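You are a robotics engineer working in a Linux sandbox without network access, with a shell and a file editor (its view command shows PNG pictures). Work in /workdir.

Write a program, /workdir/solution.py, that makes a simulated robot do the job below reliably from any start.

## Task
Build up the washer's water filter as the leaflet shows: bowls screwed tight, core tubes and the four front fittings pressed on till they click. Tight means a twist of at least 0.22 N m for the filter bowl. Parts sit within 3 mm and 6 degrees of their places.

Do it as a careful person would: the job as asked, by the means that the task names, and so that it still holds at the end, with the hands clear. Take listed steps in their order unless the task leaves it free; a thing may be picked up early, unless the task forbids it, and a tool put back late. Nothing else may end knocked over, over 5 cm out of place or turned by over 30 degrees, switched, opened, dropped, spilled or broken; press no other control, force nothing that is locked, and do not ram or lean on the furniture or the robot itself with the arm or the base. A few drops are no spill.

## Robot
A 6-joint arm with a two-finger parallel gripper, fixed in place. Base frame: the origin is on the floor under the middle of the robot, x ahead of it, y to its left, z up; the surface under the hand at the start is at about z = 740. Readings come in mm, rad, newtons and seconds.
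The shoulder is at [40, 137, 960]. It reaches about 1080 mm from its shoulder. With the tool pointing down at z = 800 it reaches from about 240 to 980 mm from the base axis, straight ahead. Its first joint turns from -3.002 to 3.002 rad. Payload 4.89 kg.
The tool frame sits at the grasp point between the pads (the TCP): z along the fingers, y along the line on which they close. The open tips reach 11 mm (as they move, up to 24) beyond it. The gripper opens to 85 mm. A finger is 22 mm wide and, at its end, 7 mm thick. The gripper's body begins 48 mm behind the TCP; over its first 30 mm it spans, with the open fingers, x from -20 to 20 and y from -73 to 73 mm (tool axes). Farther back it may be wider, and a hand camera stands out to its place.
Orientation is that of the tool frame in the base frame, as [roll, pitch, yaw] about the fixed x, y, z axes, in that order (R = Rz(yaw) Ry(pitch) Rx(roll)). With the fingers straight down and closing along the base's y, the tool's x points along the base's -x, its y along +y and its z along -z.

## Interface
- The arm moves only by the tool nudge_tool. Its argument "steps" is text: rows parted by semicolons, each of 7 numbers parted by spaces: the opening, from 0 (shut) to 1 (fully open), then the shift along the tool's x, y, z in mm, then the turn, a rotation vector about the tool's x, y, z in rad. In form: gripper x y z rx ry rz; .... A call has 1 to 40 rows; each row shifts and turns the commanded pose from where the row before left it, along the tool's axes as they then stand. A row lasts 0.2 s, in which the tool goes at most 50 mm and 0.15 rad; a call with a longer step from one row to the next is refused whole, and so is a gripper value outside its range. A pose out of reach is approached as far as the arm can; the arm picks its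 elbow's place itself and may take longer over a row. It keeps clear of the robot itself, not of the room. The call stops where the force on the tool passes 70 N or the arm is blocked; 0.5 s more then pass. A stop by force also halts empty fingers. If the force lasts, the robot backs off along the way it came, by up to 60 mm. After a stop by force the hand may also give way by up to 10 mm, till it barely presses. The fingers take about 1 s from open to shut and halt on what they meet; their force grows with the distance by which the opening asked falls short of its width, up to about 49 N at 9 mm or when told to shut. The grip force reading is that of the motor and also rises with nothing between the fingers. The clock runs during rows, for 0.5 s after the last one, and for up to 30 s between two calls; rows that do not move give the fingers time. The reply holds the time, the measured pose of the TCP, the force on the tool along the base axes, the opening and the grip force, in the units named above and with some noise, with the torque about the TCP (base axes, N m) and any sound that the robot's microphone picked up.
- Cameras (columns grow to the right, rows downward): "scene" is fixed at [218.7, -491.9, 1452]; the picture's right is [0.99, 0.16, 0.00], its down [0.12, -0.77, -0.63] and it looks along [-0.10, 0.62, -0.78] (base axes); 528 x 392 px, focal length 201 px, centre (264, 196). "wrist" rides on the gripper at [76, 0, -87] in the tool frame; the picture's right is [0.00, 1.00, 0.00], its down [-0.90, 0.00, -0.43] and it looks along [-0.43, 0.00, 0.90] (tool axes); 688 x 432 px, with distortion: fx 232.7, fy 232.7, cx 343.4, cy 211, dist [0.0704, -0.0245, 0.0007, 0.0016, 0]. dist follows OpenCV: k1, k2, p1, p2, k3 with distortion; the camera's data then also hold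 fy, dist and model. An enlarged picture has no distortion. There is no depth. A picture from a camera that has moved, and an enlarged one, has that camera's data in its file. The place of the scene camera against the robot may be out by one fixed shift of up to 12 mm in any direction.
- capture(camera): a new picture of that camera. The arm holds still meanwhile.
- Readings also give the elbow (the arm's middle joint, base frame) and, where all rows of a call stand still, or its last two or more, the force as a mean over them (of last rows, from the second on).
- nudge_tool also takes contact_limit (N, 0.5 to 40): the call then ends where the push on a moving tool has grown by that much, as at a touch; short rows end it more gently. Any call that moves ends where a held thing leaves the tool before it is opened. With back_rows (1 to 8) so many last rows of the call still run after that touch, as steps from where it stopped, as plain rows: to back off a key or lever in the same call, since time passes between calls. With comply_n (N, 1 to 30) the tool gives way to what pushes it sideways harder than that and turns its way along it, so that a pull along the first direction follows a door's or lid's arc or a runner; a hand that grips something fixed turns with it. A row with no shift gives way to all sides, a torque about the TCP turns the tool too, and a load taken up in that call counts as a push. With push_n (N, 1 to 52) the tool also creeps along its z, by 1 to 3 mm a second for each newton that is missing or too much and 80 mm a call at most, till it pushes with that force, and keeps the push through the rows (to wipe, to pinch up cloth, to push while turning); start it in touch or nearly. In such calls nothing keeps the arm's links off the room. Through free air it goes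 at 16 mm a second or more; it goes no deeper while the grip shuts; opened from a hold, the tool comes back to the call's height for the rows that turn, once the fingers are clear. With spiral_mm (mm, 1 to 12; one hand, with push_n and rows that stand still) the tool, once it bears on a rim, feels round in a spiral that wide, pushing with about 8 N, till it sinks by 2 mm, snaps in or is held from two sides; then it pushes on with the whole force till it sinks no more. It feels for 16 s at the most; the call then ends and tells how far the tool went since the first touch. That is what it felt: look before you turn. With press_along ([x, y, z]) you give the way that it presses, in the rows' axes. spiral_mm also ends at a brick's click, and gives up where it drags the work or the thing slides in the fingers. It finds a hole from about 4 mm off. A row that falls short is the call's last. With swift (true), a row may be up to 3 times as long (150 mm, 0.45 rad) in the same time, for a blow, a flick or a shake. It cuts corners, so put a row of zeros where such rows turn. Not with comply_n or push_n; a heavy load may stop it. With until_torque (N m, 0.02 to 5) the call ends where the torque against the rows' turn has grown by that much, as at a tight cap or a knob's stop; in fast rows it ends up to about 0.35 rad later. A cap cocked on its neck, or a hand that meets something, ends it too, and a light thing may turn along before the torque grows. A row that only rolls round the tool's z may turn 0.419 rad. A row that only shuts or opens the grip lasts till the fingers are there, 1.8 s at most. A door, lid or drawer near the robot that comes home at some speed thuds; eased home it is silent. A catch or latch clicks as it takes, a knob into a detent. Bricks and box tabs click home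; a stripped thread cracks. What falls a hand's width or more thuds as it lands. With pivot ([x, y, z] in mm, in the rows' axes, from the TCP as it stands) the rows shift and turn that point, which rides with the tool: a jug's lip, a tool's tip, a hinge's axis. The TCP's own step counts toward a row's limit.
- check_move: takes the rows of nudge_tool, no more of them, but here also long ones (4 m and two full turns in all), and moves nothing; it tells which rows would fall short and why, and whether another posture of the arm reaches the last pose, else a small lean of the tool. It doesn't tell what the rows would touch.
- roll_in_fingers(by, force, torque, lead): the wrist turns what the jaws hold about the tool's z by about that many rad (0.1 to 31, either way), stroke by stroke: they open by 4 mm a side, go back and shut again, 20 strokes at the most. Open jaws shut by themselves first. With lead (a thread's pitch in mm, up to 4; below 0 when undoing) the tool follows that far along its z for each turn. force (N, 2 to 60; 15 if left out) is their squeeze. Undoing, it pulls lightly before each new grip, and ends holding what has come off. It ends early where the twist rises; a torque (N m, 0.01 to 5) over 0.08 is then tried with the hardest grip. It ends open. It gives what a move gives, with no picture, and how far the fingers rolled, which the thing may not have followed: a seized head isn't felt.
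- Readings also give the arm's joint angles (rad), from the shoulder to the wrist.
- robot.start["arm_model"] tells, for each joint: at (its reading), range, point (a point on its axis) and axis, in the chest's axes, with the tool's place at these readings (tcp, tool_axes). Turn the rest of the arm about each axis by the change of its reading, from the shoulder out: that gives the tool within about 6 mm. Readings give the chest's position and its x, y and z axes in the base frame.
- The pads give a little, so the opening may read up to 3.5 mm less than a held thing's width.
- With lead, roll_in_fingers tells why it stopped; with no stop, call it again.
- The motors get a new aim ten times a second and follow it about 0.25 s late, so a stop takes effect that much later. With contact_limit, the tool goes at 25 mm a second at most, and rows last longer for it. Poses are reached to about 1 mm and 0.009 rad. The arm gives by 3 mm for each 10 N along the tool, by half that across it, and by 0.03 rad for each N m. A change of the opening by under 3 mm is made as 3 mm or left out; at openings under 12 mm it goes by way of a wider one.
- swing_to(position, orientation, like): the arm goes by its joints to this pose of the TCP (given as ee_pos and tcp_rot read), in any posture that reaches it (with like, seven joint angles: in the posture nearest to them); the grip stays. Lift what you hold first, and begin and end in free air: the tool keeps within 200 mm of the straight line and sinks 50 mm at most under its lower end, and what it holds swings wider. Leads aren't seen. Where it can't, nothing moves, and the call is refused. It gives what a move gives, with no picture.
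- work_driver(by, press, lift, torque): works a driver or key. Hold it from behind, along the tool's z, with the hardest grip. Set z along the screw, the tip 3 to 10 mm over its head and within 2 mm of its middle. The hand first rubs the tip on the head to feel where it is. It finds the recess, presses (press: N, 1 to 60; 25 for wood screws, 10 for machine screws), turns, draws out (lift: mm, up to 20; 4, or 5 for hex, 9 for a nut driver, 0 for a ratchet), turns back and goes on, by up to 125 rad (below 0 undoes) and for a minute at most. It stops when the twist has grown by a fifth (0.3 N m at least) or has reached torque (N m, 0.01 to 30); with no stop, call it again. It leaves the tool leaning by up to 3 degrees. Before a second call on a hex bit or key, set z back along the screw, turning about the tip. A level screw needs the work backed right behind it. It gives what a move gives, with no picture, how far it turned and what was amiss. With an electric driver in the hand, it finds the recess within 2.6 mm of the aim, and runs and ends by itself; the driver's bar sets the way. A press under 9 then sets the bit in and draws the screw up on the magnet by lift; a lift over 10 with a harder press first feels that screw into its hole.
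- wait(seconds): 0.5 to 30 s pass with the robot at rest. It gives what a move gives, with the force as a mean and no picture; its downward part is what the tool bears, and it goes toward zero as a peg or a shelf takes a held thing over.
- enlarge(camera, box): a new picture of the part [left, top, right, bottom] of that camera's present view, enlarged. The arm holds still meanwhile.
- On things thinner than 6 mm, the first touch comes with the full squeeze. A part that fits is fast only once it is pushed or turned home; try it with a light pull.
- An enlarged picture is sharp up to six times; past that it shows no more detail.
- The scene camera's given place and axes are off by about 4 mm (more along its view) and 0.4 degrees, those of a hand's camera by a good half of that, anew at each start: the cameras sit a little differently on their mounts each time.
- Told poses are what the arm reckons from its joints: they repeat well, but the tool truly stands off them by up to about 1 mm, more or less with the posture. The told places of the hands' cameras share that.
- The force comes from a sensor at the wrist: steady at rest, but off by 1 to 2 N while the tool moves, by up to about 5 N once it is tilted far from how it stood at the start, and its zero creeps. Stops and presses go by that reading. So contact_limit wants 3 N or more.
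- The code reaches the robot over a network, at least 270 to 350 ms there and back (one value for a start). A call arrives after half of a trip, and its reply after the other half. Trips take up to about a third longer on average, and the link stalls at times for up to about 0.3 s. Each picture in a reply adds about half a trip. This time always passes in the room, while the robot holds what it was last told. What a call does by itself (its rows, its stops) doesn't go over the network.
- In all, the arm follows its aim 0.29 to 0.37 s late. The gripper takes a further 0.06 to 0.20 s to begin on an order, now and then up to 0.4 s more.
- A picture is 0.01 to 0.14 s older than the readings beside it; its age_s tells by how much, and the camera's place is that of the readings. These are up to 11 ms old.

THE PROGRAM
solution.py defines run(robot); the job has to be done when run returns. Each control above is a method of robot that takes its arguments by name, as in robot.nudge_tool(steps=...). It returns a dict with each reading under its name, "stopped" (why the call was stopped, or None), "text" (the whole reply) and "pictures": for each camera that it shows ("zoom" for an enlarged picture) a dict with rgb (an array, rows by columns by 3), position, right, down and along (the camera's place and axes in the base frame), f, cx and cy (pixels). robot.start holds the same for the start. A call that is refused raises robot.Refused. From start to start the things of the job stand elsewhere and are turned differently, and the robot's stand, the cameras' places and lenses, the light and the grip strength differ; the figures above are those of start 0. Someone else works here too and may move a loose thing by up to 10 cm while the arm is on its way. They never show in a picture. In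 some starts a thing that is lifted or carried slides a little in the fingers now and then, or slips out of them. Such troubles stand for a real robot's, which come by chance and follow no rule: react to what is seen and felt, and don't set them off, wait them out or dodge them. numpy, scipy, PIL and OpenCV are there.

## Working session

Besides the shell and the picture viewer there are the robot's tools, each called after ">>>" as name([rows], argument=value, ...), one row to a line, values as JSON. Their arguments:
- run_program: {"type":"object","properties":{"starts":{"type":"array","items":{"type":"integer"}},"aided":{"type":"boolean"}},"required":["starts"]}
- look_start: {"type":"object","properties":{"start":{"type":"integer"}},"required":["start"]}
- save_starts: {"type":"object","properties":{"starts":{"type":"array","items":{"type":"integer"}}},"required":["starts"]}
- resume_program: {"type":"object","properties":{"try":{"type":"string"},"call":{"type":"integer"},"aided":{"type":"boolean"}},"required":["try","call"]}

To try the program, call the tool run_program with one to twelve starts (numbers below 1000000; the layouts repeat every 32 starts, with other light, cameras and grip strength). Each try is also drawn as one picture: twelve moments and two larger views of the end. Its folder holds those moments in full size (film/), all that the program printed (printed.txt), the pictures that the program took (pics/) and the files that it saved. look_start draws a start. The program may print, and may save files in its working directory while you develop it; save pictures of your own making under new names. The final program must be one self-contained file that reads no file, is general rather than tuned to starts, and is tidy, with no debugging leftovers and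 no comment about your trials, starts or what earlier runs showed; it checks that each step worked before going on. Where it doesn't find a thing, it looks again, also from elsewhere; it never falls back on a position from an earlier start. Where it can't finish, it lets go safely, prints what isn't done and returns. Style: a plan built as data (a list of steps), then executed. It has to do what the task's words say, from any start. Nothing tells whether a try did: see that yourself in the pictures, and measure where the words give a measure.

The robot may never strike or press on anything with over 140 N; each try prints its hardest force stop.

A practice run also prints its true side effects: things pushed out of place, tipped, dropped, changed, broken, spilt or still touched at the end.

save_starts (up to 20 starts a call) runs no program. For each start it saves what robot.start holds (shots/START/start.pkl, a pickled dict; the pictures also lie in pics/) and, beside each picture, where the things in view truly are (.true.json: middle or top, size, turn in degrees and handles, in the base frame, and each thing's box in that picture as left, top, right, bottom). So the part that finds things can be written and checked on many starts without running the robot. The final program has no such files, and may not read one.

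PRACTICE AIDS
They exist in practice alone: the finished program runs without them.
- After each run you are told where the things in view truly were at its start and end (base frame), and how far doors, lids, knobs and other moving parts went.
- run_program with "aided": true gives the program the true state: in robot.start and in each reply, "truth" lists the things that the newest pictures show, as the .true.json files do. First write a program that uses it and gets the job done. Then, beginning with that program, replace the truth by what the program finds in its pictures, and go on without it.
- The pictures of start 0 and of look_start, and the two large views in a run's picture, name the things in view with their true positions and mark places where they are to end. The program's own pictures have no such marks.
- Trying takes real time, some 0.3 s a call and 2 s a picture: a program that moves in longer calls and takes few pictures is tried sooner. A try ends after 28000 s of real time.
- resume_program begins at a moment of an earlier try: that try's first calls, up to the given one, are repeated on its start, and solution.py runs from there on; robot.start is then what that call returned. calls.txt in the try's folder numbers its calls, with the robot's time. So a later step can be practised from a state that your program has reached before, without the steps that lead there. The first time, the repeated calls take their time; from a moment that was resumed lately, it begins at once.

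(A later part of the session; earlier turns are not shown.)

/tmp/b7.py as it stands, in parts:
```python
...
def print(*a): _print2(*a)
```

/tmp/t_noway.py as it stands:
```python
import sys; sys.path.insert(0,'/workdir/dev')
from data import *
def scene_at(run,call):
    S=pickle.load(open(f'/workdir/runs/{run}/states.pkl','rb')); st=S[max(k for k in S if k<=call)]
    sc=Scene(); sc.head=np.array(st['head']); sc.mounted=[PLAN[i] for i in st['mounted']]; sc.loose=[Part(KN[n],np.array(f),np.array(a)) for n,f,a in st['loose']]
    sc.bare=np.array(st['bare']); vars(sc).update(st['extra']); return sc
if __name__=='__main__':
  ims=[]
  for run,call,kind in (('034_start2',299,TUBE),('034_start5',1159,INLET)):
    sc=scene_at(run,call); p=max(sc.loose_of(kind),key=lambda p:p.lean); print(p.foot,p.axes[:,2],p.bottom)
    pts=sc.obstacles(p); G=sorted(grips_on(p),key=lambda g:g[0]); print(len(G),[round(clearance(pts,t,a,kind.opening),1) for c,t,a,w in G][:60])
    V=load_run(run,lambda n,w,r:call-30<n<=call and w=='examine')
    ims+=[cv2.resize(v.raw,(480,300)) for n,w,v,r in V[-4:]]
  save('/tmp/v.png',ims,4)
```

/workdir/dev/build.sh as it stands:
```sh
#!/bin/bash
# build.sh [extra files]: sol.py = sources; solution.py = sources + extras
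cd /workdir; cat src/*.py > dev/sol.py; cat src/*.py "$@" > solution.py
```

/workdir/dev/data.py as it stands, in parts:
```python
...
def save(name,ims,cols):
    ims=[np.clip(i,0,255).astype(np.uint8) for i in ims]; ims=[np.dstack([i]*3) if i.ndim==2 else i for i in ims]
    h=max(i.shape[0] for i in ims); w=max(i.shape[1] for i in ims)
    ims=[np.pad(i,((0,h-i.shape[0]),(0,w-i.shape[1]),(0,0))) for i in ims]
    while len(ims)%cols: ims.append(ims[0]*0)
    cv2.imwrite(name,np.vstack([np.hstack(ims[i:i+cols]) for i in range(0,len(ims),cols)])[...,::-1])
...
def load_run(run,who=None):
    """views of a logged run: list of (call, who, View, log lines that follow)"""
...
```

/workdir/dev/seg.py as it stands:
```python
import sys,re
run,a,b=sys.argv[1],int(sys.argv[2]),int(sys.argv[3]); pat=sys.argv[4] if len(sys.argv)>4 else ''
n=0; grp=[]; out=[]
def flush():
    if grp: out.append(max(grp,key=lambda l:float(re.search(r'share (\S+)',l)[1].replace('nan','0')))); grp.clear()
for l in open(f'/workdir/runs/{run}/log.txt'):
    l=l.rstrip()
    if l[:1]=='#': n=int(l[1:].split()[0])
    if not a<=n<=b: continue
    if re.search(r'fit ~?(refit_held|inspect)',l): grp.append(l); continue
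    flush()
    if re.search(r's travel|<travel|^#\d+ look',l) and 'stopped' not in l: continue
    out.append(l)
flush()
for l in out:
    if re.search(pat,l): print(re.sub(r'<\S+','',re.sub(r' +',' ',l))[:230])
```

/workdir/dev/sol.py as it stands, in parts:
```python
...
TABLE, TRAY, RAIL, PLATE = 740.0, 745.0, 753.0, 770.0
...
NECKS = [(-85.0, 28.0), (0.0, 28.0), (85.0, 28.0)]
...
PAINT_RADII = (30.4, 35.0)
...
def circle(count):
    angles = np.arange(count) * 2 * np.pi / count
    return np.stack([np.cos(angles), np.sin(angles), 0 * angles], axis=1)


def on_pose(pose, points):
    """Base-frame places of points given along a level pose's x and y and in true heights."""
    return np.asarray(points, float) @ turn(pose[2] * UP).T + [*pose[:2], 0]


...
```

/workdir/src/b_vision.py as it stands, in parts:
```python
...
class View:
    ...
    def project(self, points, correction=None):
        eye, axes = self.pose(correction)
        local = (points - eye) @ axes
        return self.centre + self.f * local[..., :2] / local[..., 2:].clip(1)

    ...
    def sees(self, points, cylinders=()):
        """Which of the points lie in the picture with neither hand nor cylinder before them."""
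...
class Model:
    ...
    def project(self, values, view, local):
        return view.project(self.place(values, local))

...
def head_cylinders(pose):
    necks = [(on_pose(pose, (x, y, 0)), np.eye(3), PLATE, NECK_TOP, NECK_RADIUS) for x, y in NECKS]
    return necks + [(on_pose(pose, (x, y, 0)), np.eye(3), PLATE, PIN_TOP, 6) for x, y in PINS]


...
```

>>> save_starts(starts=[3020,3021,3022,3023,3024,3025,3026,3027,3028,3029,3030,3031,3032,3033,3034,3035,3036,3037,3038,3039])

```text
shots/3020: start.pkl, pics/000_scene.true.json, pics/000_wrist.true.json
shots/3021: start.pkl, pics/000_scene.true.json, pics/000_wrist.true.json
shots/3022: start.pkl, pics/000_scene.true.json, pics/000_wrist.true.json
shots/3023: start.pkl, pics/000_scene.true.json, pics/000_wrist.true.json
shots/3024: start.pkl, pics/000_scene.true.json, pics/000_wrist.true.json
shots/3025: start.pkl, pics/000_scene.true.json, pics/000_wrist.true.json
shots/3026: start.pkl, pics/000_scene.true.json, pics/000_wrist.true.json
shots/3027: start.pkl, pics/000_scene.true.json, pics/000_wrist.true.json
shots/3028: start.pkl, pics/000_scene.true.json, pics/000_wrist.true.json
shots/3029: start.pkl, pics/000_scene.true.json, pics/000_wrist.true.json
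shots/3030: start.pkl, pics/000_scene.true.json, pics/000_wrist.true.json
shots/3031: start.pkl, pics/000_scene.true.json, pics/000_wrist.true.json
shots/3032: start.pkl, pics/000_scene.true.json, pics/000_wrist.true.json
shots/3033: start.pkl, pics/000_scene.true.json, pics/000_wrist.true.json
shots/3034: start.pkl, pics/000_scene.true.json, pics/000_wrist.true.json
shots/3035: start.pkl, pics/000_scene.true.json, pics/000_wrist.true.json
shots/3036: start.pkl, pics/000_scene.true.json, pics/000_wrist.true.json
shots/3037: start.pkl, pics/000_scene.true.json, pics/000_wrist.true.json
shots/3038: start.pkl, pics/000_scene.true.json, pics/000_wrist.true.json
shots/3039: start.pkl, pics/000_scene.true.json, pics/000_wrist.true.json
```

>>> save_starts(starts=[3040,3041,3042,3043,3044,3045,3046,3047,3048,3049,3050,3051,3052,3053,3054,3055,3056,3057,3058,3059])

```text
shots/3040: start.pkl, pics/000_scene.true.json, pics/000_wrist.true.json
shots/3041: start.pkl, pics/000_scene.true.json, pics/000_wrist.true.json
shots/3042: start.pkl, pics/000_scene.true.json, pics/000_wrist.true.json
shots/3043: start.pkl, pics/000_scene.true.json, pics/000_wrist.true.json
shots/3044: start.pkl, pics/000_scene.true.json, pics/000_wrist.true.json
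shots/3045: start.pkl, pics/000_scene.true.json, pics/000_wrist.true.json
shots/3046: start.pkl, pics/000_scene.true.json, pics/000_wrist.true.json
shots/3047: start.pkl, pics/000_scene.true.json, pics/000_wrist.true.json
shots/3048: start.pkl, pics/000_scene.true.json, pics/000_wrist.true.json
shots/3049: start.pkl, pics/000_scene.true.json, pics/000_wrist.true.json
shots/3050: start.pkl, pics/000_scene.true.json, pics/000_wrist.true.json
shots/3051: start.pkl, pics/000_scene.true.json, pics/000_wrist.true.json
shots/3052: start.pkl, pics/000_scene.true.json, pics/000_wrist.true.json
shots/3053: start.pkl, pics/000_scene.true.json, pics/000_wrist.true.json
shots/3054: start.pkl, pics/000_scene.true.json, pics/000_wrist.true.json
shots/3055: start.pkl, pics/000_scene.true.json, pics/000_wrist.true.json
shots/3056: start.pkl, pics/000_scene.true.json, pics/000_wrist.true.json
shots/3057: start.pkl, pics/000_scene.true.json, pics/000_wrist.true.json
shots/3058: start.pkl, pics/000_scene.true.json, pics/000_wrist.true.json
shots/3059: start.pkl, pics/000_scene.true.json, pics/000_wrist.true.json
```

>>> save_starts(starts=[3060,3061,3062,3063,3064,3065,3066,3067,3068,3069,3070,3071,3072,3073,3074,3075,3076,3077,3078,3079])

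```text
shots/3060: start.pkl, pics/000_scene.true.json, pics/000_wrist.true.json
shots/3061: start.pkl, pics/000_scene.true.json, pics/000_wrist.true.json
shots/3062: start.pkl, pics/000_scene.true.json, pics/000_wrist.true.json
shots/3063: start.pkl, pics/000_scene.true.json, pics/000_wrist.true.json
shots/3064: start.pkl, pics/000_scene.true.json, pics/000_wrist.true.json
shots/3065: start.pkl, pics/000_scene.true.json, pics/000_wrist.true.json
shots/3066: start.pkl, pics/000_scene.true.json, pics/000_wrist.true.json
shots/3067: start.pkl, pics/000_scene.true.json, pics/000_wrist.true.json
shots/3068: start.pkl, pics/000_scene.true.json, pics/000_wrist.true.json
shots/3069: start.pkl, pics/000_scene.true.json, pics/000_wrist.true.json
shots/3070: start.pkl, pics/000_scene.true.json, pics/000_wrist.true.json
shots/3071: start.pkl, pics/000_scene.true.json, pics/000_wrist.true.json
shots/3072: start.pkl, pics/000_scene.true.json, pics/000_wrist.true.json
shots/3073: start.pkl, pics/000_scene.true.json, pics/000_wrist.true.json
shots/3074: start.pkl, pics/000_scene.true.json, pics/000_wrist.true.json
shots/3075: start.pkl, pics/000_scene.true.json, pics/000_wrist.true.json
shots/3076: start.pkl, pics/000_scene.true.json, pics/000_wrist.true.json
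shots/3077: start.pkl, pics/000_scene.true.json, pics/000_wrist.true.json
shots/3078: start.pkl, pics/000_scene.true.json, pics/000_wrist.true.json
shots/3079: start.pkl, pics/000_scene.true.json, pics/000_wrist.true.json
```

>>> save_starts(starts=[3080,3081,3082,3083,3084,3085,3086,3087,3088,3089,3090,3091,3092,3093,3094,3095,3096,3097,3098,3099])

```text
shots/3080: start.pkl, pics/000_scene.true.json, pics/000_wrist.true.json
shots/3081: start.pkl, pics/000_scene.true.json, pics/000_wrist.true.json
shots/3082: start.pkl, pics/000_scene.true.json, pics/000_wrist.true.json
shots/3083: start.pkl, pics/000_scene.true.json, pics/000_wrist.true.json
shots/3084: start.pkl, pics/000_scene.true.json, pics/000_wrist.true.json
shots/3085: start.pkl, pics/000_scene.true.json, pics/000_wrist.true.json
shots/3086: start.pkl, pics/000_scene.true.json, pics/000_wrist.true.json
shots/3087: start.pkl, pics/000_scene.true.json, pics/000_wrist.true.json
shots/3088: start.pkl, pics/000_scene.true.json, pics/000_wrist.true.json
shots/3089: start.pkl, pics/000_scene.true.json, pics/000_wrist.true.json
shots/3090: start.pkl, pics/000_scene.true.json, pics/000_wrist.true.json
shots/3091: start.pkl, pics/000_scene.true.json, pics/000_wrist.true.json
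shots/3092: start.pkl, pics/000_scene.true.json, pics/000_wrist.true.json
shots/3093: start.pkl, pics/000_scene.true.json, pics/000_wrist.true.json
shots/3094: start.pkl, pics/000_scene.true.json, pics/000_wrist.true.json
shots/3095: start.pkl, pics/000_scene.true.json, pics/000_wrist.true.json
shots/3096: start.pkl, pics/000_scene.true.json, pics/000_wrist.true.json
shots/3097: start.pkl, pics/000_scene.true.json, pics/000_wrist.true.json
shots/3098: start.pkl, pics/000_scene.true.json, pics/000_wrist.true.json
shots/3099: start.pkl, pics/000_scene.true.json, pics/000_wrist.true.json
```

View /tmp/v.png

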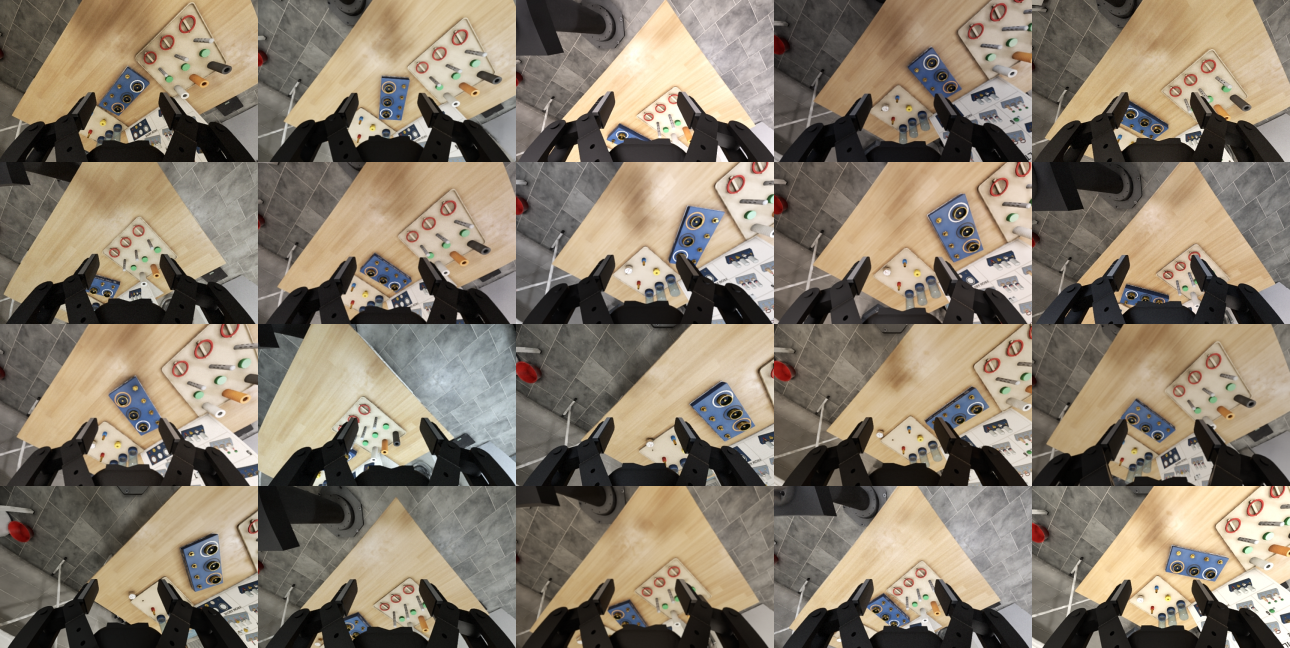

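```bash
cd /workdir; cat > /tmp/t_light.py <<'EOF'
import glob,cv2,numpy as np
def stats(f):
    im=cv2.imread(f)[...,::-1].astype(np.float32); g=im.mean(2); b=cv2.GaussianBlur(im,(0,0),2)
    t=np.log((b[...,0]+5)/(b[...,2]+5)); m=(g>np.percentile(g,45)); m&=t>np.percentile(t[m],50)
    w=np.median(b[m],0); hp=g-cv2.GaussianBlur(g,(0,0),1.0)
    e1=np.percentile(abs(cv2.Laplacian(g,-1)),99.5); e2=np.percentile(abs(cv2.Laplacian(cv2.GaussianBlur(g,(0,0),1.5),-1)),99.5)
    return [np.log(w[0]/w[2]),np.log(w[1]/np.sqrt(w[0]*w[2])),w.mean(),(im.max(2)>252).mean(),np.median(abs(hp[m])),e1/e2]
N=['warm','green','bright','clipped','grain','sharp']
new={s:stats(f'shots/{s}/pics/000_wrist.png') for s in range(3000,3100)}
old={int(d.split('start')[1]):stats(d+'/pics/000_wrist.png') for d in glob.glob('runs/03[3-8]_*')+glob.glob('runs/04[68]_*')}
for i,n in enumerate(N):
    a=sorted(new,key=lambda s:new[s][i]); o=sorted(old,key=lambda s:old[s][i]); f=lambda D,L:' '.join(f'{s}:{D[s][i]:.2f}' for s in L)
    print(n,'| low',f(new,a[:4]),'| high',f(new,a[-4:]),'|| run before',f(old,o[:2]),'..',f(old,o[-2:]))
EOF
python /tmp/t_light.py
```

```text
warm | low 3011:0.24 3088:0.25 3076:0.26 3033:0.27 | high 3055:0.51 3032:0.51 3000:0.55 3053:0.57 || run before 1007:0.09 30:0.16 .. 2011:0.50 2005:0.56
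green | low 3092:0.02 3046:0.02 3094:0.02 3033:0.03 | high 3076:0.09 3000:0.09 3053:0.09 3055:0.10 || run before 1009:0.01 2:0.03 .. 30:0.09 1007:0.10
bright | low 3003:129.34 3055:141.26 3075:143.31 3078:146.08 | high 3064:216.03 3020:218.25 3029:223.59 3002:225.35 || run before 2004:144.74 1007:148.65 .. 2015:201.22 5:206.58
clipped | low 3000:0.00 3001:0.00 3003:0.00 3005:0.00 | high 3062:0.20 3002:0.23 3029:0.40 3020:0.42 || run before 1005:0.00 2:0.00 .. 30:0.06 5:0.17
grain | low 3095:0.44 3020:0.48 3017:0.52 3014:0.53 | high 3078:1.32 3097:1.37 3094:1.44 3031:1.46 || run before 2:0.45 7:0.47 .. 10:1.27 2004:1.32
sharp | low 3099:2.53 3023:2.66 3078:2.73 3067:2.74 | high 3092:7.20 3033:7.24 3074:7.52 3087:7.61 || run before 13:2.70 1009:2.70 .. 2004:6.77 2009:7.03
```

```bash
cd /workdir; dev/build.sh dev/h_log.py
```

```text
(no output)
```

>>> run_program(starts=[2005,3020,3029,3002,3003,3053,3099,2004])

```text
start 2005: the program ran to its end; ended at 1511 s after 683 calls; force stops 0; side effects: none; picture: runs/054_start2005/film.png
truly, at the start (base frame, mm): filter head middle [596.0, 262.0, 763.0], turned -107.0 degrees; seal ring middle [304.0, 516.0, 755.0], turned -45.0 degrees; sediment cartridge middle [580.0, 552.0, 780.0], turned -45.0 degrees; cartridge cap middle [407.0, 619.0, 752.0], turned -45.0 degrees; seal ring middle [364.0, 456.0, 755.0], turned -45.0 degrees; carbon cartridge middle [460.0, 672.0, 780.0], turned -45.0 degrees; cartridge cap middle [467.0, 559.0, 752.0], turned -45.0 degrees; seal ring middle [424.0, 396.0, 755.0], turned -45.0 degrees; resin cartridge middle [520.0, 612.0, 780.0], turned -45.0 degrees; cartridge cap middle [527.0, 499.0, 752.0], turned -45.0 degrees; core tube middle [357.0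, 569.0, 784.0], turned -45.0 degrees; filter bowl middle [880.0, 230.0, 793.0], turned -45.0 degrees; core tube middle [417.0, 509.0, 784.0], turned -45.0 degrees; filter bowl middle [940.0, 170.0, 793.0], turned -45.0 degrees; core tube middle [477.0, 449.0, 784.0], turned -45.0 degrees; filter bowl middle [1001.0, 110.0, 793.0], turned -45.0 degrees
truly, at the end (base frame, mm): filter head middle [595.0, 261.0, 763.0], turned -108.0 degrees; seal ring middle [595.0, 172.0, 772.0], turned -112.0 degrees; sediment cartridge middle [648.0, 333.0, 805.0], turned -104.0 degrees; cartridge cap middle [596.0, 172.0, 847.0], turned -111.0 degrees; carbon cartridge middle [622.0, 252.0, 805.0], turned -111.0 degrees; cartridge cap middle [622.0, 252.0, 847.0], turned -104.0 degrees; resin cartridge middle [595.0, 171.0, 805.0], turned -105.0 degrees; cartridge cap middle [648.0, 333.0, 847.0], turned -99.0 degrees; filter bowl middle [648.0, 333.0, 822.0], turned -78.0 degrees; filter bowl middle [622.0, 252.0, 822.0], turned -42.0 degrees; filter bowl middle [596.0, 171.0, 822.0], turned -15.0 degrees; inlet hose tail middle [585.0, 369.0, 796.0], turned -57.0 degrees; outlet hose tail middle [523.0, 179.0, 796.0], turned -61.0 degrees; pressure gauge middle [565.0, 307.0, 790.0], turned 30.0 degrees; shut-off wheel middle [544.0, 242.0, 789.0], turned -63.0 degrees; filter leaflet middle [832.0, 493.0, 873.0], turned -45.0 degrees
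#683 the filter is built up

start 3020: the program ran to its end; ended at 1558 s after 686 calls; force stops 0; side effects: none; picture: runs/054_start3020/film.png
truly, at the start (base frame, mm): filter head middle [717.0, 176.0, 763.0], turned 4.0 degrees; seal ring middle [410.0, 410.0, 755.0], turned -45.0 degrees; sediment cartridge middle [686.0, 445.0, 780.0], turned -45.0 degrees; cartridge cap middle [513.0, 513.0, 752.0], turned -45.0 degrees; seal ring middle [470.0, 350.0, 755.0], turned -45.0 degrees; carbon cartridge middle [566.0, 566.0, 780.0], turned -45.0 degrees; cartridge cap middle [573.0, 453.0, 752.0], turned -45.0 degrees; seal ring middle [530.0, 290.0, 755.0], turned -45.0 degrees; resin cartridge middle [626.0, 506.0, 780.0], turned -45.0 degrees; cartridge cap middle [633.0, 392.0, 752.0], turned -45.0 degrees; core tube middle [463.0, 463.0, 784.0], turned -45.0 degrees; filter bowl middle [986.0, 124.0, 793.0], turned -45.0 degrees; core tube middle [523.0, 403.0, 784.0], turned -45.0 degrees; filter bowl middle [1047.0, 64.0, 793.0], turned -45.0 degrees; core tube middle [583.0, 343.0, 784.0], turned -45.0 degrees; filter bowl middle [1107.0, 4.0, 793.0], turned -45.0 degrees
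truly, at the end (base frame, mm): filter head middle [716.0, 176.0, 763.0], turned 4.0 degrees; sediment cartridge middle [628.0, 198.0, 805.0], turned 38.0 degrees; cartridge cap middle [629.0, 198.0, 847.0], turned 14.0 degrees; seal ring middle [713.0, 204.0, 772.0], turned 6.0 degrees; carbon cartridge middle [713.0, 205.0, 805.0], turned 8.0 degrees; cartridge cap middle [714.0, 205.0, 847.0], turned 19.0 degrees; seal ring middle [798.0, 211.0, 772.0], turned 6.0 degrees; resin cartridge middle [799.0, 211.0, 805.0], turned 20.0 degrees; cartridge cap middle [799.0, 210.0, 847.0], turned 25.0 degrees; filter bowl middle [629.0, 198.0, 822.0], turned 45.0 degrees; filter bowl middle [714.0, 204.0, 822.0], turned 48.0 degrees; filter bowl middle [798.0, 211.0, 822.0], turned 47.0 degrees; inlet hose tail middle [619.0, 126.0, 796.0], turned 61.0 degrees; outlet hose tail middle [819.0, 141.0, 796.0], turned 61.0 degrees; pressure gauge middle [685.0, 131.0, 790.0], turned -97.0 degrees; shut-off wheel middle [753.0, 136.0, 789.0], turned 56.0 degrees
#686 the filter is built up

start 3029: the program ran to its end; ended at 3497 s after 1135 calls; force stops 0; side effects: none; picture: runs/054_start3029/film.png
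truly, at the start (base frame, mm): filter head middle [596.0, 262.0, 763.0], turned -107.0 degrees; seal ring middle [304.0, 516.0, 755.0], turned -45.0 degrees; sediment cartridge middle [580.0, 552.0, 780.0], turned -45.0 degrees; cartridge cap middle [407.0, 619.0, 752.0], turned -45.0 degrees; seal ring middle [364.0, 456.0, 755.0], turned -45.0 degrees; carbon cartridge middle [460.0, 672.0, 780.0], turned -45.0 degrees; cartridge cap middle [467.0, 559.0, 752.0], turned -45.0 degrees; seal ring middle [424.0, 396.0, 755.0], turned -45.0 degrees; resin cartridge middle [520.0, 612.0, 780.0], turned -45.0 degrees; cartridge cap middle [527.0, 499.0, 752.0], turned -45.0 degrees; core tube middle [357.0, 569.0, 784.0], turned -45.0 degrees; filter bowl middle [880.0, 230.0, 793.0], turned -45.0 degrees; core tube middle [417.0, 509.0, 784.0], turned -45.0 degrees; filter bowl middle [940.0, 170.0, 793.0], turned -45.0 degrees; core tube middle [477.0, 449.0, 784.0], turned -45.0 degrees; filter bowl middle [1001.0, 110.0, 793.0], turned -45.0 degrees
truly, at the end (base frame, mm): filter head middle [596.0, 262.0, 763.0], turned -107.0 degrees; seal ring middle [598.0, 173.0, 772.0], turned -109.0 degrees; sediment cartridge middle [648.0, 335.0, 805.0], turned -104.0 degrees; cartridge cap middle [407.0, 619.0, 752.0], turned -45.0 degrees; seal ring middle [623.0, 254.0, 772.0], turned -104.0 degrees; carbon cartridge middle [460.0, 672.0, 780.0], turned -45.0 degrees; cartridge cap middle [467.0, 559.0, 752.0], turned -45.0 degrees; seal ring middle [648.0, 335.0, 772.0], turned -103.0 degrees; resin cartridge middle [520.0, 612.0, 780.0], turned -45.0 degrees; cartridge cap middle [527.0, 499.0, 752.0], turned -45.0 degrees; core tube middle [597.0, 172.0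, 810.0], turned -111.0 degrees; filter bowl middle [880.0, 230.0, 793.0], turned -45.0 degrees; core tube middle [623.0, 253.0, 810.0], turned -104.0 degrees; filter bowl middle [940.0, 170.0, 793.0], turned -45.0 degrees; core tube middle [648.0, 334.0, 810.0], turned -98.0 degrees; filter bowl middle [1001.0, 110.0, 793.0], turned -45.0 degrees
#355 sediment cartridge at -85 mm along the head: the sediment cartridge is not on its place
#749 sediment cartridge at -85 mm along the head: no sediment cartridge was found
#1133 sediment cartridge at -85 mm along the head: no sediment cartridge was found
#1135 not done: sediment cartridge at -85 mm along the head; carbon cartridge at +0 mm along the head; resin cartridge at +85 mm along t

start 3002: the program ran to its end; ended at 1947 s after 831 calls; force stops 0; side effects: none; picture: runs/054_start3002/film.png
truly, at the start (base frame, mm): filter head middle [692.0, 364.0, 763.0], turned 51.0 degrees; seal ring middle [374.0, 587.0, 755.0], turned -45.0 degrees; sediment cartridge middle [651.0, 622.0, 780.0], turned -45.0 degrees; cartridge cap middle [477.0, 689.0, 752.0], turned -45.0 degrees; seal ring middle [435.0, 527.0, 755.0], turned -45.0 degrees; carbon cartridge middle [530.0, 742.0, 780.0], turned -45.0 degrees; cartridge cap middle [537.0, 629.0, 752.0], turned -45.0 degrees; seal ring middle [495.0, 467.0, 755.0], turned -45.0 degrees; resin cartridge middle [590.0, 682.0, 780.0], turned -45.0 degrees; cartridge cap middle [598.0, 569.0, 752.0], turned -45.0 degrees; core tube middle [428.0, 640.0, 784.0], turned -45.0 degrees; filter bowl middle [951.0, 301.0, 793.0], turned -45.0 degrees; core tube middle [488.0, 580.0, 784.0], turned -45.0 degrees; filter bowl middle [1011.0, 240.0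, 793.0], turned -45.0 degrees; core tube middle [548.0, 520.0, 784.0], turned -45.0 degrees; filter bowl middle [1071.0, 180.0, 793.0], turned -45.0 degrees
truly, at the end (base frame, mm): filter head middle [691.0, 365.0, 763.0], turned 51.0 degrees; seal ring middle [722.0, 448.0, 772.0], turned 46.0 degrees; sediment cartridge middle [615.0, 316.0, 805.0], turned 54.0 degrees; cartridge cap middle [723.0, 448.0, 847.0], turned 48.0 degrees; carbon cartridge middle [670.0, 382.0, 805.0], turned 45.0 degrees; cartridge cap middle [670.0, 382.0, 847.0], turned 55.0 degrees; resin cartridge middle [723.0, 448.0, 805.0], turned 54.0 degrees; cartridge cap middle [616.0, 317.0, 847.0], turned 61.0 degrees; filter bowl middle [615.0, 316.0, 822.0], turned 82.0 degrees; filter bowl middle [669.0, 382.0, 822.0], turned 86.0 degrees; filter bowl middle [723.0, 448.0, 822.0], turned 90.0 degrees; inlet hose tail middle [661.0, 260.0, 796.0], turned 95.0 degrees; outlet hose tail middle [787.0, 415.0, 796.0], turned 96.0 degrees; pressure gauge middle [703.0, 311.0, 790.0], turned -97.0 degrees; shut-off wheel middle [746.0, 364.0, 789.0], turned 89.0 degrees; filter leaflet middle [903.0, 563.0, 873.0], turned -45.0 degrees
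#92 seal ring at +0 mm along the head: the seal ring slipped from the fingers
#682 inlet hose tail at -100 mm along the head: the inlet hose tail sits askew in the fingers
#831 the filter is built up

start 3003: the program ran to its end; ended at 1606 s after 730 calls; force stops 0; side effects: none; picture: runs/054_start3003/film.png
truly, at the start (base frame, mm): filter head middle [624.0, 342.0, 763.0], turned 41.0 degrees; seal ring middle [304.0, 587.0, 755.0], turned -45.0 degrees; sediment cartridge middle [580.0, 622.0, 780.0], turned -45.0 degrees; cartridge cap middle [407.0, 689.0, 752.0], turned -45.0 degrees; seal ring middle [364.0, 527.0, 755.0], turned -45.0 degrees; carbon cartridge middle [460.0, 742.0, 780.0], turned -45.0 degrees; cartridge cap middle [467.0, 629.0, 752.0], turned -45.0 degrees; seal ring middle [424.0, 467.0, 755.0], turned -45.0 degrees; resin cartridge middle [520.0, 682.0, 780.0], turned -45.0 degrees; cartridge cap middle [527.0, 569.0, 752.0], turned -45.0 degrees; core tube middle [357.0, 640.0, 784.0], turned -45.0 degrees; filter bowl middle [880.0, 301.0, 793.0], turned -45.0 degrees; core tube middle [417.0, 580.0, 784.0], turned -45.0 degrees; filter bowl middle [940.0, 240.0, 793.0], turned -45.0 degrees; core tube middle [477.0, 520.0, 784.0], turned -45.0 degrees; filter bowl middle [1001.0, 180.0, 793.0], turned -45.0 degrees
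truly, at the end (base frame, mm): filter head middle [623.0, 343.0, 763.0], turned 41.0 degrees; seal ring middle [669.0, 420.0, 772.0], turned 29.0 degrees; sediment cartridge middle [541.0, 308.0, 805.0], turned 45.0 degrees; cartridge cap middle [669.0, 419.0, 847.0], turned 33.0 degrees; carbon cartridge middle [605.0, 364.0, 805.0], turned 37.0 degrees; cartridge cap middle [605.0, 364.0, 847.0], turned 38.0 degrees; resin cartridge middle [669.0, 420.0, 805.0], turned 38.0 degrees; cartridge cap middle [541.0, 307.0, 847.0], turned 44.0 degrees; filter bowl middle [541.0, 308.0, 822.0], turned 71.0 degrees; filter bowl middle [605.0, 364.0, 822.0], turned 72.0 degrees; filter bowl middle [669.0, 420.0, 822.0], turned 79.0 degrees; inlet hose tail middle [577.0, 244.0, 796.0], turned 87.0 degrees; outlet hose tail middle [727.0, 376.0, 796.0], turned 86.0 degrees; pressure gauge middle [626.0, 288.0, 790.0], turned -27.0 degrees; shut-off wheel middle [677.0, 333.0, 789.0], turned 80.0 degrees; filter leaflet middle [832.0, 563.0, 873.0], turned -45.0 degrees
#92 seal ring at +0 mm along the head: the seal ring slipped from the fingers
#730 the filter is built up

start 3053: the program ran to its end; ended at 1984 s after 841 calls; force stops 0; side effects: none; picture: runs/054_start3053/film.png
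truly, at the start (base frame, mm): filter head middle [739.0, 330.0, 763.0], turned -162.0 degrees; seal ring middle [410.0, 552.0, 755.0], turned -45.0 degrees; sediment cartridge middle [686.0, 587.0, 780.0], turned -45.0 degrees; cartridge cap middle [513.0, 654.0, 752.0], turned -45.0 degrees; seal ring middle [470.0, 491.0, 755.0], turned -45.0 degrees; carbon cartridge middle [566.0, 707.0, 780.0], turned -45.0 degrees; cartridge cap middle [573.0, 594.0, 752.0], turned -45.0 degrees; seal ring middle [530.0, 431.0, 755.0], turned -45.0 degrees; resin cartridge middle [626.0, 647.0, 780.0], turned -45.0 degrees; cartridge cap middle [633.0, 534.0, 752.0], turned -45.0 degrees; core tube middle [463.0, 604.0, 784.0], turned -45.0 degrees; filter bowl middle [986.0, 265.0, 793.0], turned -45.0 degrees; core tube middle [523.0, 544.0, 784.0], turned -45.0 degrees; filter bowl middle [1046.0, 205.0, 793.0], turned -45.0 degrees; core tube middle [583.0, 484.0, 784.0], turned -45.0 degrees; filter bowl middle [1107.0, 145.0, 793.0], turned -45.0 degrees
truly, at the end (base frame, mm): filter head middle [738.0, 327.0, 763.0], turned -163.0 degrees; seal ring middle [666.0, 275.0, 772.0], turned -167.0 degrees; sediment cartridge middle [828.0, 326.0, 805.0], turned -159.0 degrees; cartridge cap middle [666.0, 275.0, 847.0], turned -165.0 degrees; carbon cartridge middle [746.0, 301.0, 805.0], turned -166.0 degrees; cartridge cap middle [746.0, 300.0, 847.0], turned -159.0 degrees; resin cartridge middle [665.0, 275.0, 805.0], turned -159.0 degrees; cartridge cap middle [827.0, 326.0, 847.0], turned -153.0 degrees; filter bowl middle [828.0, 326.0, 822.0], turned -133.0 degrees; filter bowl middle [747.0, 300.0, 822.0], turned -103.0 degrees; filter bowl middle [665.0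, 275.0, 822.0], turned -147.0 degrees; inlet hose tail middle [821.0, 398.0, 796.0], turned -117.0 degrees; outlet hose tail middle [630.0, 338.0, 796.0], turned -115.0 degrees; pressure gauge middle [758.0, 378.0, 790.0], turned -74.0 degrees; shut-off wheel middle [693.0, 358.0, 789.0], turned -124.0 degrees; filter leaflet middle [938.0, 528.0, 873.0], turned -45.0 degrees
#544 pressure gauge at -34 mm along the head: the pressure gauge slipped from the fingers
#752 inlet hose tail at -100 mm along the head: not home yet
#772 inlet hose tail at -100 mm along the head: not home yet
#841 the filter is built up

start 3099: the program ran to its end; ended at 1841 s after 807 calls; force stops 0; side effects: none; picture: runs/054_start3099/film.png
truly, at the start (base frame, mm): filter head middle [624.0, 342.0, 763.0], turned 41.0 degrees; seal ring middle [304.0, 587.0, 755.0], turned -45.0 degrees; sediment cartridge middle [580.0, 622.0, 780.0], turned -45.0 degrees; seal ring middle [364.0, 527.0, 755.0], turned -45.0 degrees; carbon cartridge middle [459.0, 743.0, 780.0], turned -45.0 degrees; cartridge cap middle [466.0, 630.0, 752.0], turned -45.0 degrees; seal ring middle [424.0, 467.0, 755.0], turned -45.0 degrees; resin cartridge middle [519.0, 683.0, 780.0], turned -45.0 degrees; cartridge cap middle [527.0, 569.0, 752.0], turned -45.0 degrees; core tube middle [357.0, 640.0, 784.0], turned -45.0 degrees; filter bowl middle [880.0, 301.0, 793.0], turned -45.0 degrees; core tube middle [417.0, 580.0, 784.0], turned -45.0 degrees; filter bowl middle [940.0, 241.0, 793.0], turned -45.0 degrees; core tube middle [477.0, 520.0, 784.0], turned -45.0 degrees; filter bowl middle [1000.0, 181.0, 793.0], turned -45.0 degrees; inlet hose tail middle [749.0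, 149.0, 767.0], turned -45.0 degrees
truly, at the end (base frame, mm): filter head middle [622.0, 340.0, 763.0], turned 36.0 degrees; seal ring middle [673.0, 413.0, 772.0], turned 32.0 degrees; sediment cartridge middle [538.0, 311.0, 805.0], turned 48.0 degrees; cartridge cap middle [674.0, 413.0, 847.0], turned 23.0 degrees; seal ring middle [606.0, 362.0, 772.0], turned 25.0 degrees; carbon cartridge middle [605.0, 362.0, 805.0], turned 38.0 degrees; cartridge cap middle [606.0, 363.0, 847.0], turned 33.0 degrees; resin cartridge middle [674.0, 413.0, 805.0], turned 33.0 degrees; cartridge cap middle [537.0, 311.0, 847.0], turned 119.0 degrees; filter bowl middle [537.0, 312.0, 822.0], turned 64.0 degrees; filter bowl middle [606.0, 362.0, 822.0], turned 65.0 degrees; filter bowl middle [674.0, 413.0, 822.0], turned 17.0 degrees; inlet hose tail middle [567.0, 246.0, 796.0], turned 81.0 degrees; outlet hose tail middle [728.0, 365.0, 796.0], turned 82.0 degrees; pressure gauge middle [620.0, 285.0, 790.0], turned -32.0 degrees; shut-off wheel middle [675.0, 325.0, 789.0], turned 75.0 degrees
#315 cartridge cap at -85 mm along the head: the cartridge cap slipped from the fingers
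#447 cartridge cap at +85 mm along the head: the cartridge cap is not where it was
#807 the filter is built up

start 2004: the program ran to its end; ended at 1501 s after 640 calls; force stops 0; side effects: none; picture: runs/054_start2004/film.png
truly, at the start (base frame, mm): filter head middle [588.0, 329.0, 763.0], turned -31.0 degrees; seal ring middle [268.0, 552.0, 755.0], turned -45.0 degrees; sediment cartridge middle [544.0, 587.0, 780.0], turned -45.0 degrees; cartridge cap middle [371.0, 654.0, 752.0], turned -45.0 degrees; seal ring middle [329.0, 491.0, 755.0], turned -45.0 degrees; carbon cartridge middle [424.0, 707.0, 780.0], turned -45.0 degrees; cartridge cap middle [431.0, 594.0, 752.0], turned -45.0 degrees; seal ring middle [389.0, 431.0, 755.0], turned -45.0 degrees; resin cartridge middle [484.0, 647.0, 780.0], turned -45.0 degrees; cartridge cap middle [491.0, 534.0, 752.0], turned -45.0 degrees; core tube middle [321.0, 604.0, 784.0], turned -45.0 degrees; filter bowl middle [845.0, 265.0, 793.0], turned -45.0 degrees; core tube middle [382.0, 544.0, 784.0], turned -45.0 degrees; filter bowl middle [905.0, 205.0, 793.0], turned -45.0 degrees; core tube middle [442.0, 484.0, 784.0], turned -45.0 degrees; filter bowl middle [965.0, 145.0, 793.0], turned -45.0 degrees
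truly, at the end (base frame, mm): filter head middle [587.0, 326.0, 763.0], turned -32.0 degrees; seal ring middle [673.0, 305.0, 772.0], turned -36.0 degrees; sediment cartridge middle [530.0, 396.0, 805.0], turned -29.0 degrees; cartridge cap middle [674.0, 305.0, 847.0], turned -41.0 degrees; seal ring middle [601.0, 350.0, 772.0], turned -40.0 degrees; carbon cartridge middle [602.0, 350.0, 805.0], turned -36.0 degrees; cartridge cap middle [602.0, 350.0, 847.0], turned -36.0 degrees; resin cartridge middle [674.0, 305.0, 805.0], turned -36.0 degrees; cartridge cap middle [530.0, 396.0, 847.0], turned -28.0 degrees; filter bowl middle [530.0, 395.0, 822.0], turned 1.0 degrees; filter bowl middle [602.0, 350.0, 822.0], turned -1.0 degrees; filter bowl middle [674.0, 305.0, 822.0], turned 2.0 degrees; inlet hose tail middle [479.0, 343.0, 796.0], turned 13.0 degrees; outlet hose tail middle [649.0, 237.0, 796.0], turned 14.0 degrees; pressure gauge middle [535.0, 308.0, 790.0], turned -176.0 degrees; shut-off wheel middle [593.0, 272.0, 789.0], turned 6.0 degrees
#640 the filter is built up
```

```bash
cd /workdir; python dev/seg.py 054_start3029 340 366 "inspect|head|!!!" | cut -c1-190 | head -50; python - <<'EOF'
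import sys; sys.path.insert(0,'dev')
from data import *
A=load_run('054_start3029',lambda n,w,r:340<n<357 and w=='inspect'); print(A[0][2].camera.gain)
save('/tmp/v.png',[cv2.resize(v.raw,(430,270)) for n,w,v,r in A[:3]],3)
EOF
```

```text
 head [595.61 261.42] 252.70 [] [0.92]
 head [595.61 261.43] 252.70 [] [0.91]
 fit ~inspect sediment cartridge [647.6 334.28 769.56] moved [-0.01 0.03 -0.44] lean 0.0 share 0.67 col 0.00
 head [595.65 261.21] 252.74 [] [0.89]
 head [595.65 261.21] 252.74 [] [0.89]
 fit ~inspect sediment cartridge [647.61 334.13 770.07] moved [-0.01 0.06 0.07] lean 0.0 share 0.67 col 0.00
 head [595.83 261.37] 252.70 [] [0.86]
 head [595.84 261.37] 252.70 [] [0.86]
 fit ~inspect sediment cartridge [647.83 334.22 769.2 ] moved [-0.01 0.02 -0.8 ] lean 0.0 share 0.64 col 0.00
!!! sediment cartridge at -85 mm along the head: the sediment cartridge is not on its place
 head [595.61 261.27] 252.76 [] [0.83]
 head [595.61 261.28] 252.76 [] [0.83]
 head [595.77 261.56] 252.68 [] [0.91]
 head [595.77 261.56] 252.68 [] [0.91]
 fit ~inspect sediment cartridge [647.78 334.39 769.31] moved [-0.02 0.02 -0.69] lean 0.0 share 0.67 col 0.00
 head [595.67 261.25] 252.70 [] [0.91]
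 head [595.67 261.25] 252.71 [] [0.91]
 fit ~inspect sediment cartridge [647.67 334.14 769.71] moved [-0.01 0.06 -0.29] lean 0.0 share 0.67 col 0.00
 head [595.78 261.39] 252.69 [] [0.87]
 head [595.78 261.39] 252.69 [] [0.87]
[0.88 0.88 0.88]
```

View /tmp/v.png

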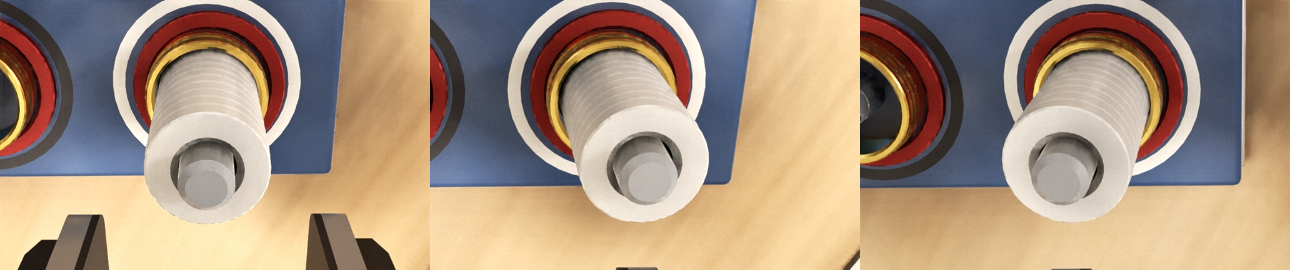

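```bash
cd /workdir; cat > /tmp/t_white.py <<'EOF'
import sys; sys.path.insert(0,'/tmp')
from t_noway import *
for run in sorted(d.split('/')[-1] for d in glob.glob('/workdir/runs/054_*')+glob.glob('/workdir/runs/046_*'))+['036_start1007','038_start7']:
    A=load_run(run,lambda n,w,r:n<20 and w in('calibrate','<listcomp>')); sc=scene_at(run,40); V=[v for n,w,v,r in A]; g=V[0].camera.gain.copy()
    out=[]
    for neck in NECKS[:2]:
        paint=on_pose(sc.head,(*neck,PLATE)+np.mean(PAINT_RADII)*circle(48)); W=[]
        for v in V:
            px=v.project(paint)[v.sees(paint,head_cylinders(sc.head))].round().astype(int); W.append(v.image[px[:,1],px[:,0]])
        out.append(W)
    W=np.concatenate(out[0]); B=np.concatenate(out[1]); ok=W.max(1)<250; r=lambda c:f'{np.log(c[0]/c[2]):.3f}/{np.log(c[1]/np.sqrt(c[0]*c[2])):.3f}'
    dark=W[W.sum(1).argsort()[:len(W)//10]]
    print(run[-5:],'views',[int(np.median(w[:,0])) if len(w) else 0 for w in out[0]],'unclipped %.2f'%ok.mean(),'all',r(np.median(W,0)),'unclipped',r(np.median(W[ok],0)) if ok.any() else '-','darkest',np.median(dark,0).round(),r(np.median(dark,0)),'black',np.median(B,0).round(),r(np.median(B,0)))
EOF
python /tmp/t_white.py
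```

```text
art14 views [193, 170, 167, 183, 174, 157, 177] unclipped 1.00 all -0.065/-0.004 unclipped -0.065/-0.004 darkest [ 78.  91. 107.] -0.311/-0.010 black [57. 65. 76.] -0.288/-0.006
art16 views [135, 151, 215, 161, 181, 178, 181] unclipped 1.00 all 0.005/0.018 unclipped 0.005/0.018 darkest [70. 79. 92.] -0.271/-0.014 black [45. 50. 59.] -0.270/-0.027
art26 views [159, 194, 202, 162, 201, 193, 179] unclipped 1.00 all -0.010/0.011 unclipped -0.010/0.011 darkest [99. 98. 72.] 0.311/0.150 black [47. 49. 55.] -0.148/-0.033
art28 views [205, 187, 212, 225, 219, 184, 184] unclipped 0.97 all -0.056/0.006 unclipped -0.056/0.009 darkest [134. 143. 154.] -0.143/-0.004 black [48. 53. 63.] -0.277/-0.032
t2004 views [201, 145, 186, 211, 181, 191, 209] unclipped 0.98 all -0.065/0.016 unclipped -0.067/0.016 darkest [ 92. 111. 142.] -0.432/-0.036 black [45. 48. 52.] -0.140/-0.000
t2005 views [215, 221, 203, 220, 197, 210, 236] unclipped 0.89 all 0.086/0.005 unclipped 0.089/-0.008 darkest [136. 131. 123.] 0.100/0.017 black [62. 56. 51.] 0.210/-0.008
t3002 views [224, 220, 205, 248, 231, 170, 236] unclipped 0.86 all 0.032/-0.006 unclipped 0.035/-0.011 darkest [119. 123. 144.] -0.194/-0.064 black [60. 59. 69.] -0.133/-0.082
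t3003 views [189, 187, 221, 193, 203, 189, 192] unclipped 1.00 all 0.041/-0.008 unclipped 0.041/-0.008 darkest [144. 134. 127.] 0.130/-0.008 black [46. 45. 52.] -0.106/-0.077
t3020 views [254, 247, 233, 254, 250, 227, 196] unclipped 0.50 all 0.040/0.005 unclipped 0.038/-0.010 darkest [133. 129.  99.] 0.291/0.118 black [70. 67. 70.] 0.010/-0.038
t3029 views [237, 251, 253, 237, 237, 233, 228] unclipped 0.58 all 0.028/-0.001 unclipped 0.056/0.008 darkest [172. 169. 169.] 0.018/-0.011 black [88. 86. 85.] 0.035/-0.002
t3053 views [227, 228, 209, 171, 202, 221, 203] unclipped 1.00 all 0.083/0.022 unclipped 0.083/0.022 darkest [144. 148. 145.] -0.013/0.024 black [43. 41. 39.] 0.084/0.007
t3099 views [118, 118, 137, 148, 99, 139, 162] unclipped 1.00 all -0.149/-0.046 unclipped -0.149/-0.046 darkest [52. 63. 91.] -0.555/-0.080 black [57. 68. 92.] -0.474/-0.065
t1007 views [156, 181, 92, 191, 163, 97, 108] unclipped 0.89 all -0.295/0.030 unclipped -0.280/0.035 darkest [ 50.  74. 109.] -0.786/-0.002 black [47. 68. 90.] -0.644/0.034
tart7 views [138, 120, 157, 182, 121, 103, 98] unclipped 1.00 all -0.176/0.027 unclipped -0.176/0.027 darkest [51. 60. 79.] -0.440/-0.068 black [60. 70. 94.] -0.457/-0.063
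```

```bash
cd /workdir; sed -i "s/g=V\[0\].camera.gain.copy()/cam=pickle.load(open(f'\/workdir\/runs\/{run}\/states.pkl','rb'))[40]['cam']; [setattr(v.camera,'correction',np.array(cam['correction'])) for v in V]/" /tmp/t_white.py; python /tmp/t_white.py
```

```text
art14 views [218, 199, 227, 209, 222, 209, 198] unclipped 1.00 all -0.003/0.004 unclipped -0.003/0.004 darkest [194. 193. 192.] 0.006/0.003 black [52. 51. 53.] -0.022/-0.020
art16 views [174, 183, 221, 198, 196, 187, 185] unclipped 1.00 all 0.011/0.023 unclipped 0.011/0.023 darkest [165. 165. 156.] 0.056/0.027 black [41. 42. 42.] -0.036/0.018
art26 views [206, 211, 208, 212, 203, 197, 211] unclipped 1.00 all -0.005/0.013 unclipped -0.005/0.013 darkest [191. 194. 190.] 0.005/0.020 black [47. 47. 47.] -0.018/-0.008
art28 views [211, 195, 241, 231, 222, 205, 192] unclipped 0.89 all -0.033/0.013 unclipped -0.031/0.013 darkest [183. 189. 189.] -0.028/0.017 black [47. 49. 52.] -0.097/-0.015
t2004 views [232, 203, 220, 219, 211, 192, 214] unclipped 0.94 all -0.053/0.023 unclipped -0.050/0.024 darkest [187. 196. 196.] -0.046/0.022 black [44. 44. 44.] -0.001/-0.002
t2005 views [235, 253, 254, 254, 207, 240, 252] unclipped 0.57 all 0.109/0.007 unclipped 0.110/0.005 darkest [202. 190. 174.] 0.149/0.017 black [61. 54. 46.] 0.277/0.019
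t3002 views [228, 222, 249, 254, 254, 212, 254] unclipped 0.60 all 0.041/-0.007 unclipped 0.055/-0.005 darkest [209. 202. 194.] 0.070/0.002 black [59. 55. 56.] 0.063/-0.043
t3003 views [210, 189, 222, 214, 207, 192, 194] unclipped 1.00 all 0.043/-0.007 unclipped 0.043/-0.007 darkest [162. 159. 158.] 0.028/-0.009 black [47. 44. 47.] -0.000/-0.051
t3020 views [254, 248, 254, 254, 254, 254, 253] unclipped 0.12 all 0.001/0.000 unclipped 0.093/0.001 darkest [241. 230. 218.] 0.099/0.004 black [70. 66. 64.] 0.095/-0.019
t3029 views [254, 253, 254, 254, 241, 253, 254] unclipped 0.24 all 0.004/0.002 unclipped 0.105/0.013 darkest [229. 218. 203.] 0.119/0.015 black [79. 73. 69.] 0.140/-0.014
t3053 views [227, 231, 215, 229, 202, 226, 207] unclipped 1.00 all 0.088/0.027 unclipped 0.088/0.027 darkest [194. 190. 171.] 0.125/0.041 black [43. 40. 36.] 0.186/0.018
t3099 views [178, 186, 228, 209, 223, 186, 196] unclipped 1.00 all -0.026/-0.004 unclipped -0.026/-0.004 darkest [168. 170. 172.] -0.025/-0.002 black [50. 51. 56.] -0.127/-0.034
t1007 views [174, 184, 193, 197, 207, 184, 180] unclipped 0.65 all -0.258/0.043 unclipped -0.257/0.043 darkest [164. 194. 210.] -0.248/0.045 black [43. 54. 63.] -0.376/0.032
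tart7 views [190, 171, 245, 229, 201, 193, 192] unclipped 1.00 all 0.006/0.002 unclipped 0.006/0.002 darkest [163. 161. 158.] 0.030/0.002 black [49. 49. 53.] -0.072/-0.033
```

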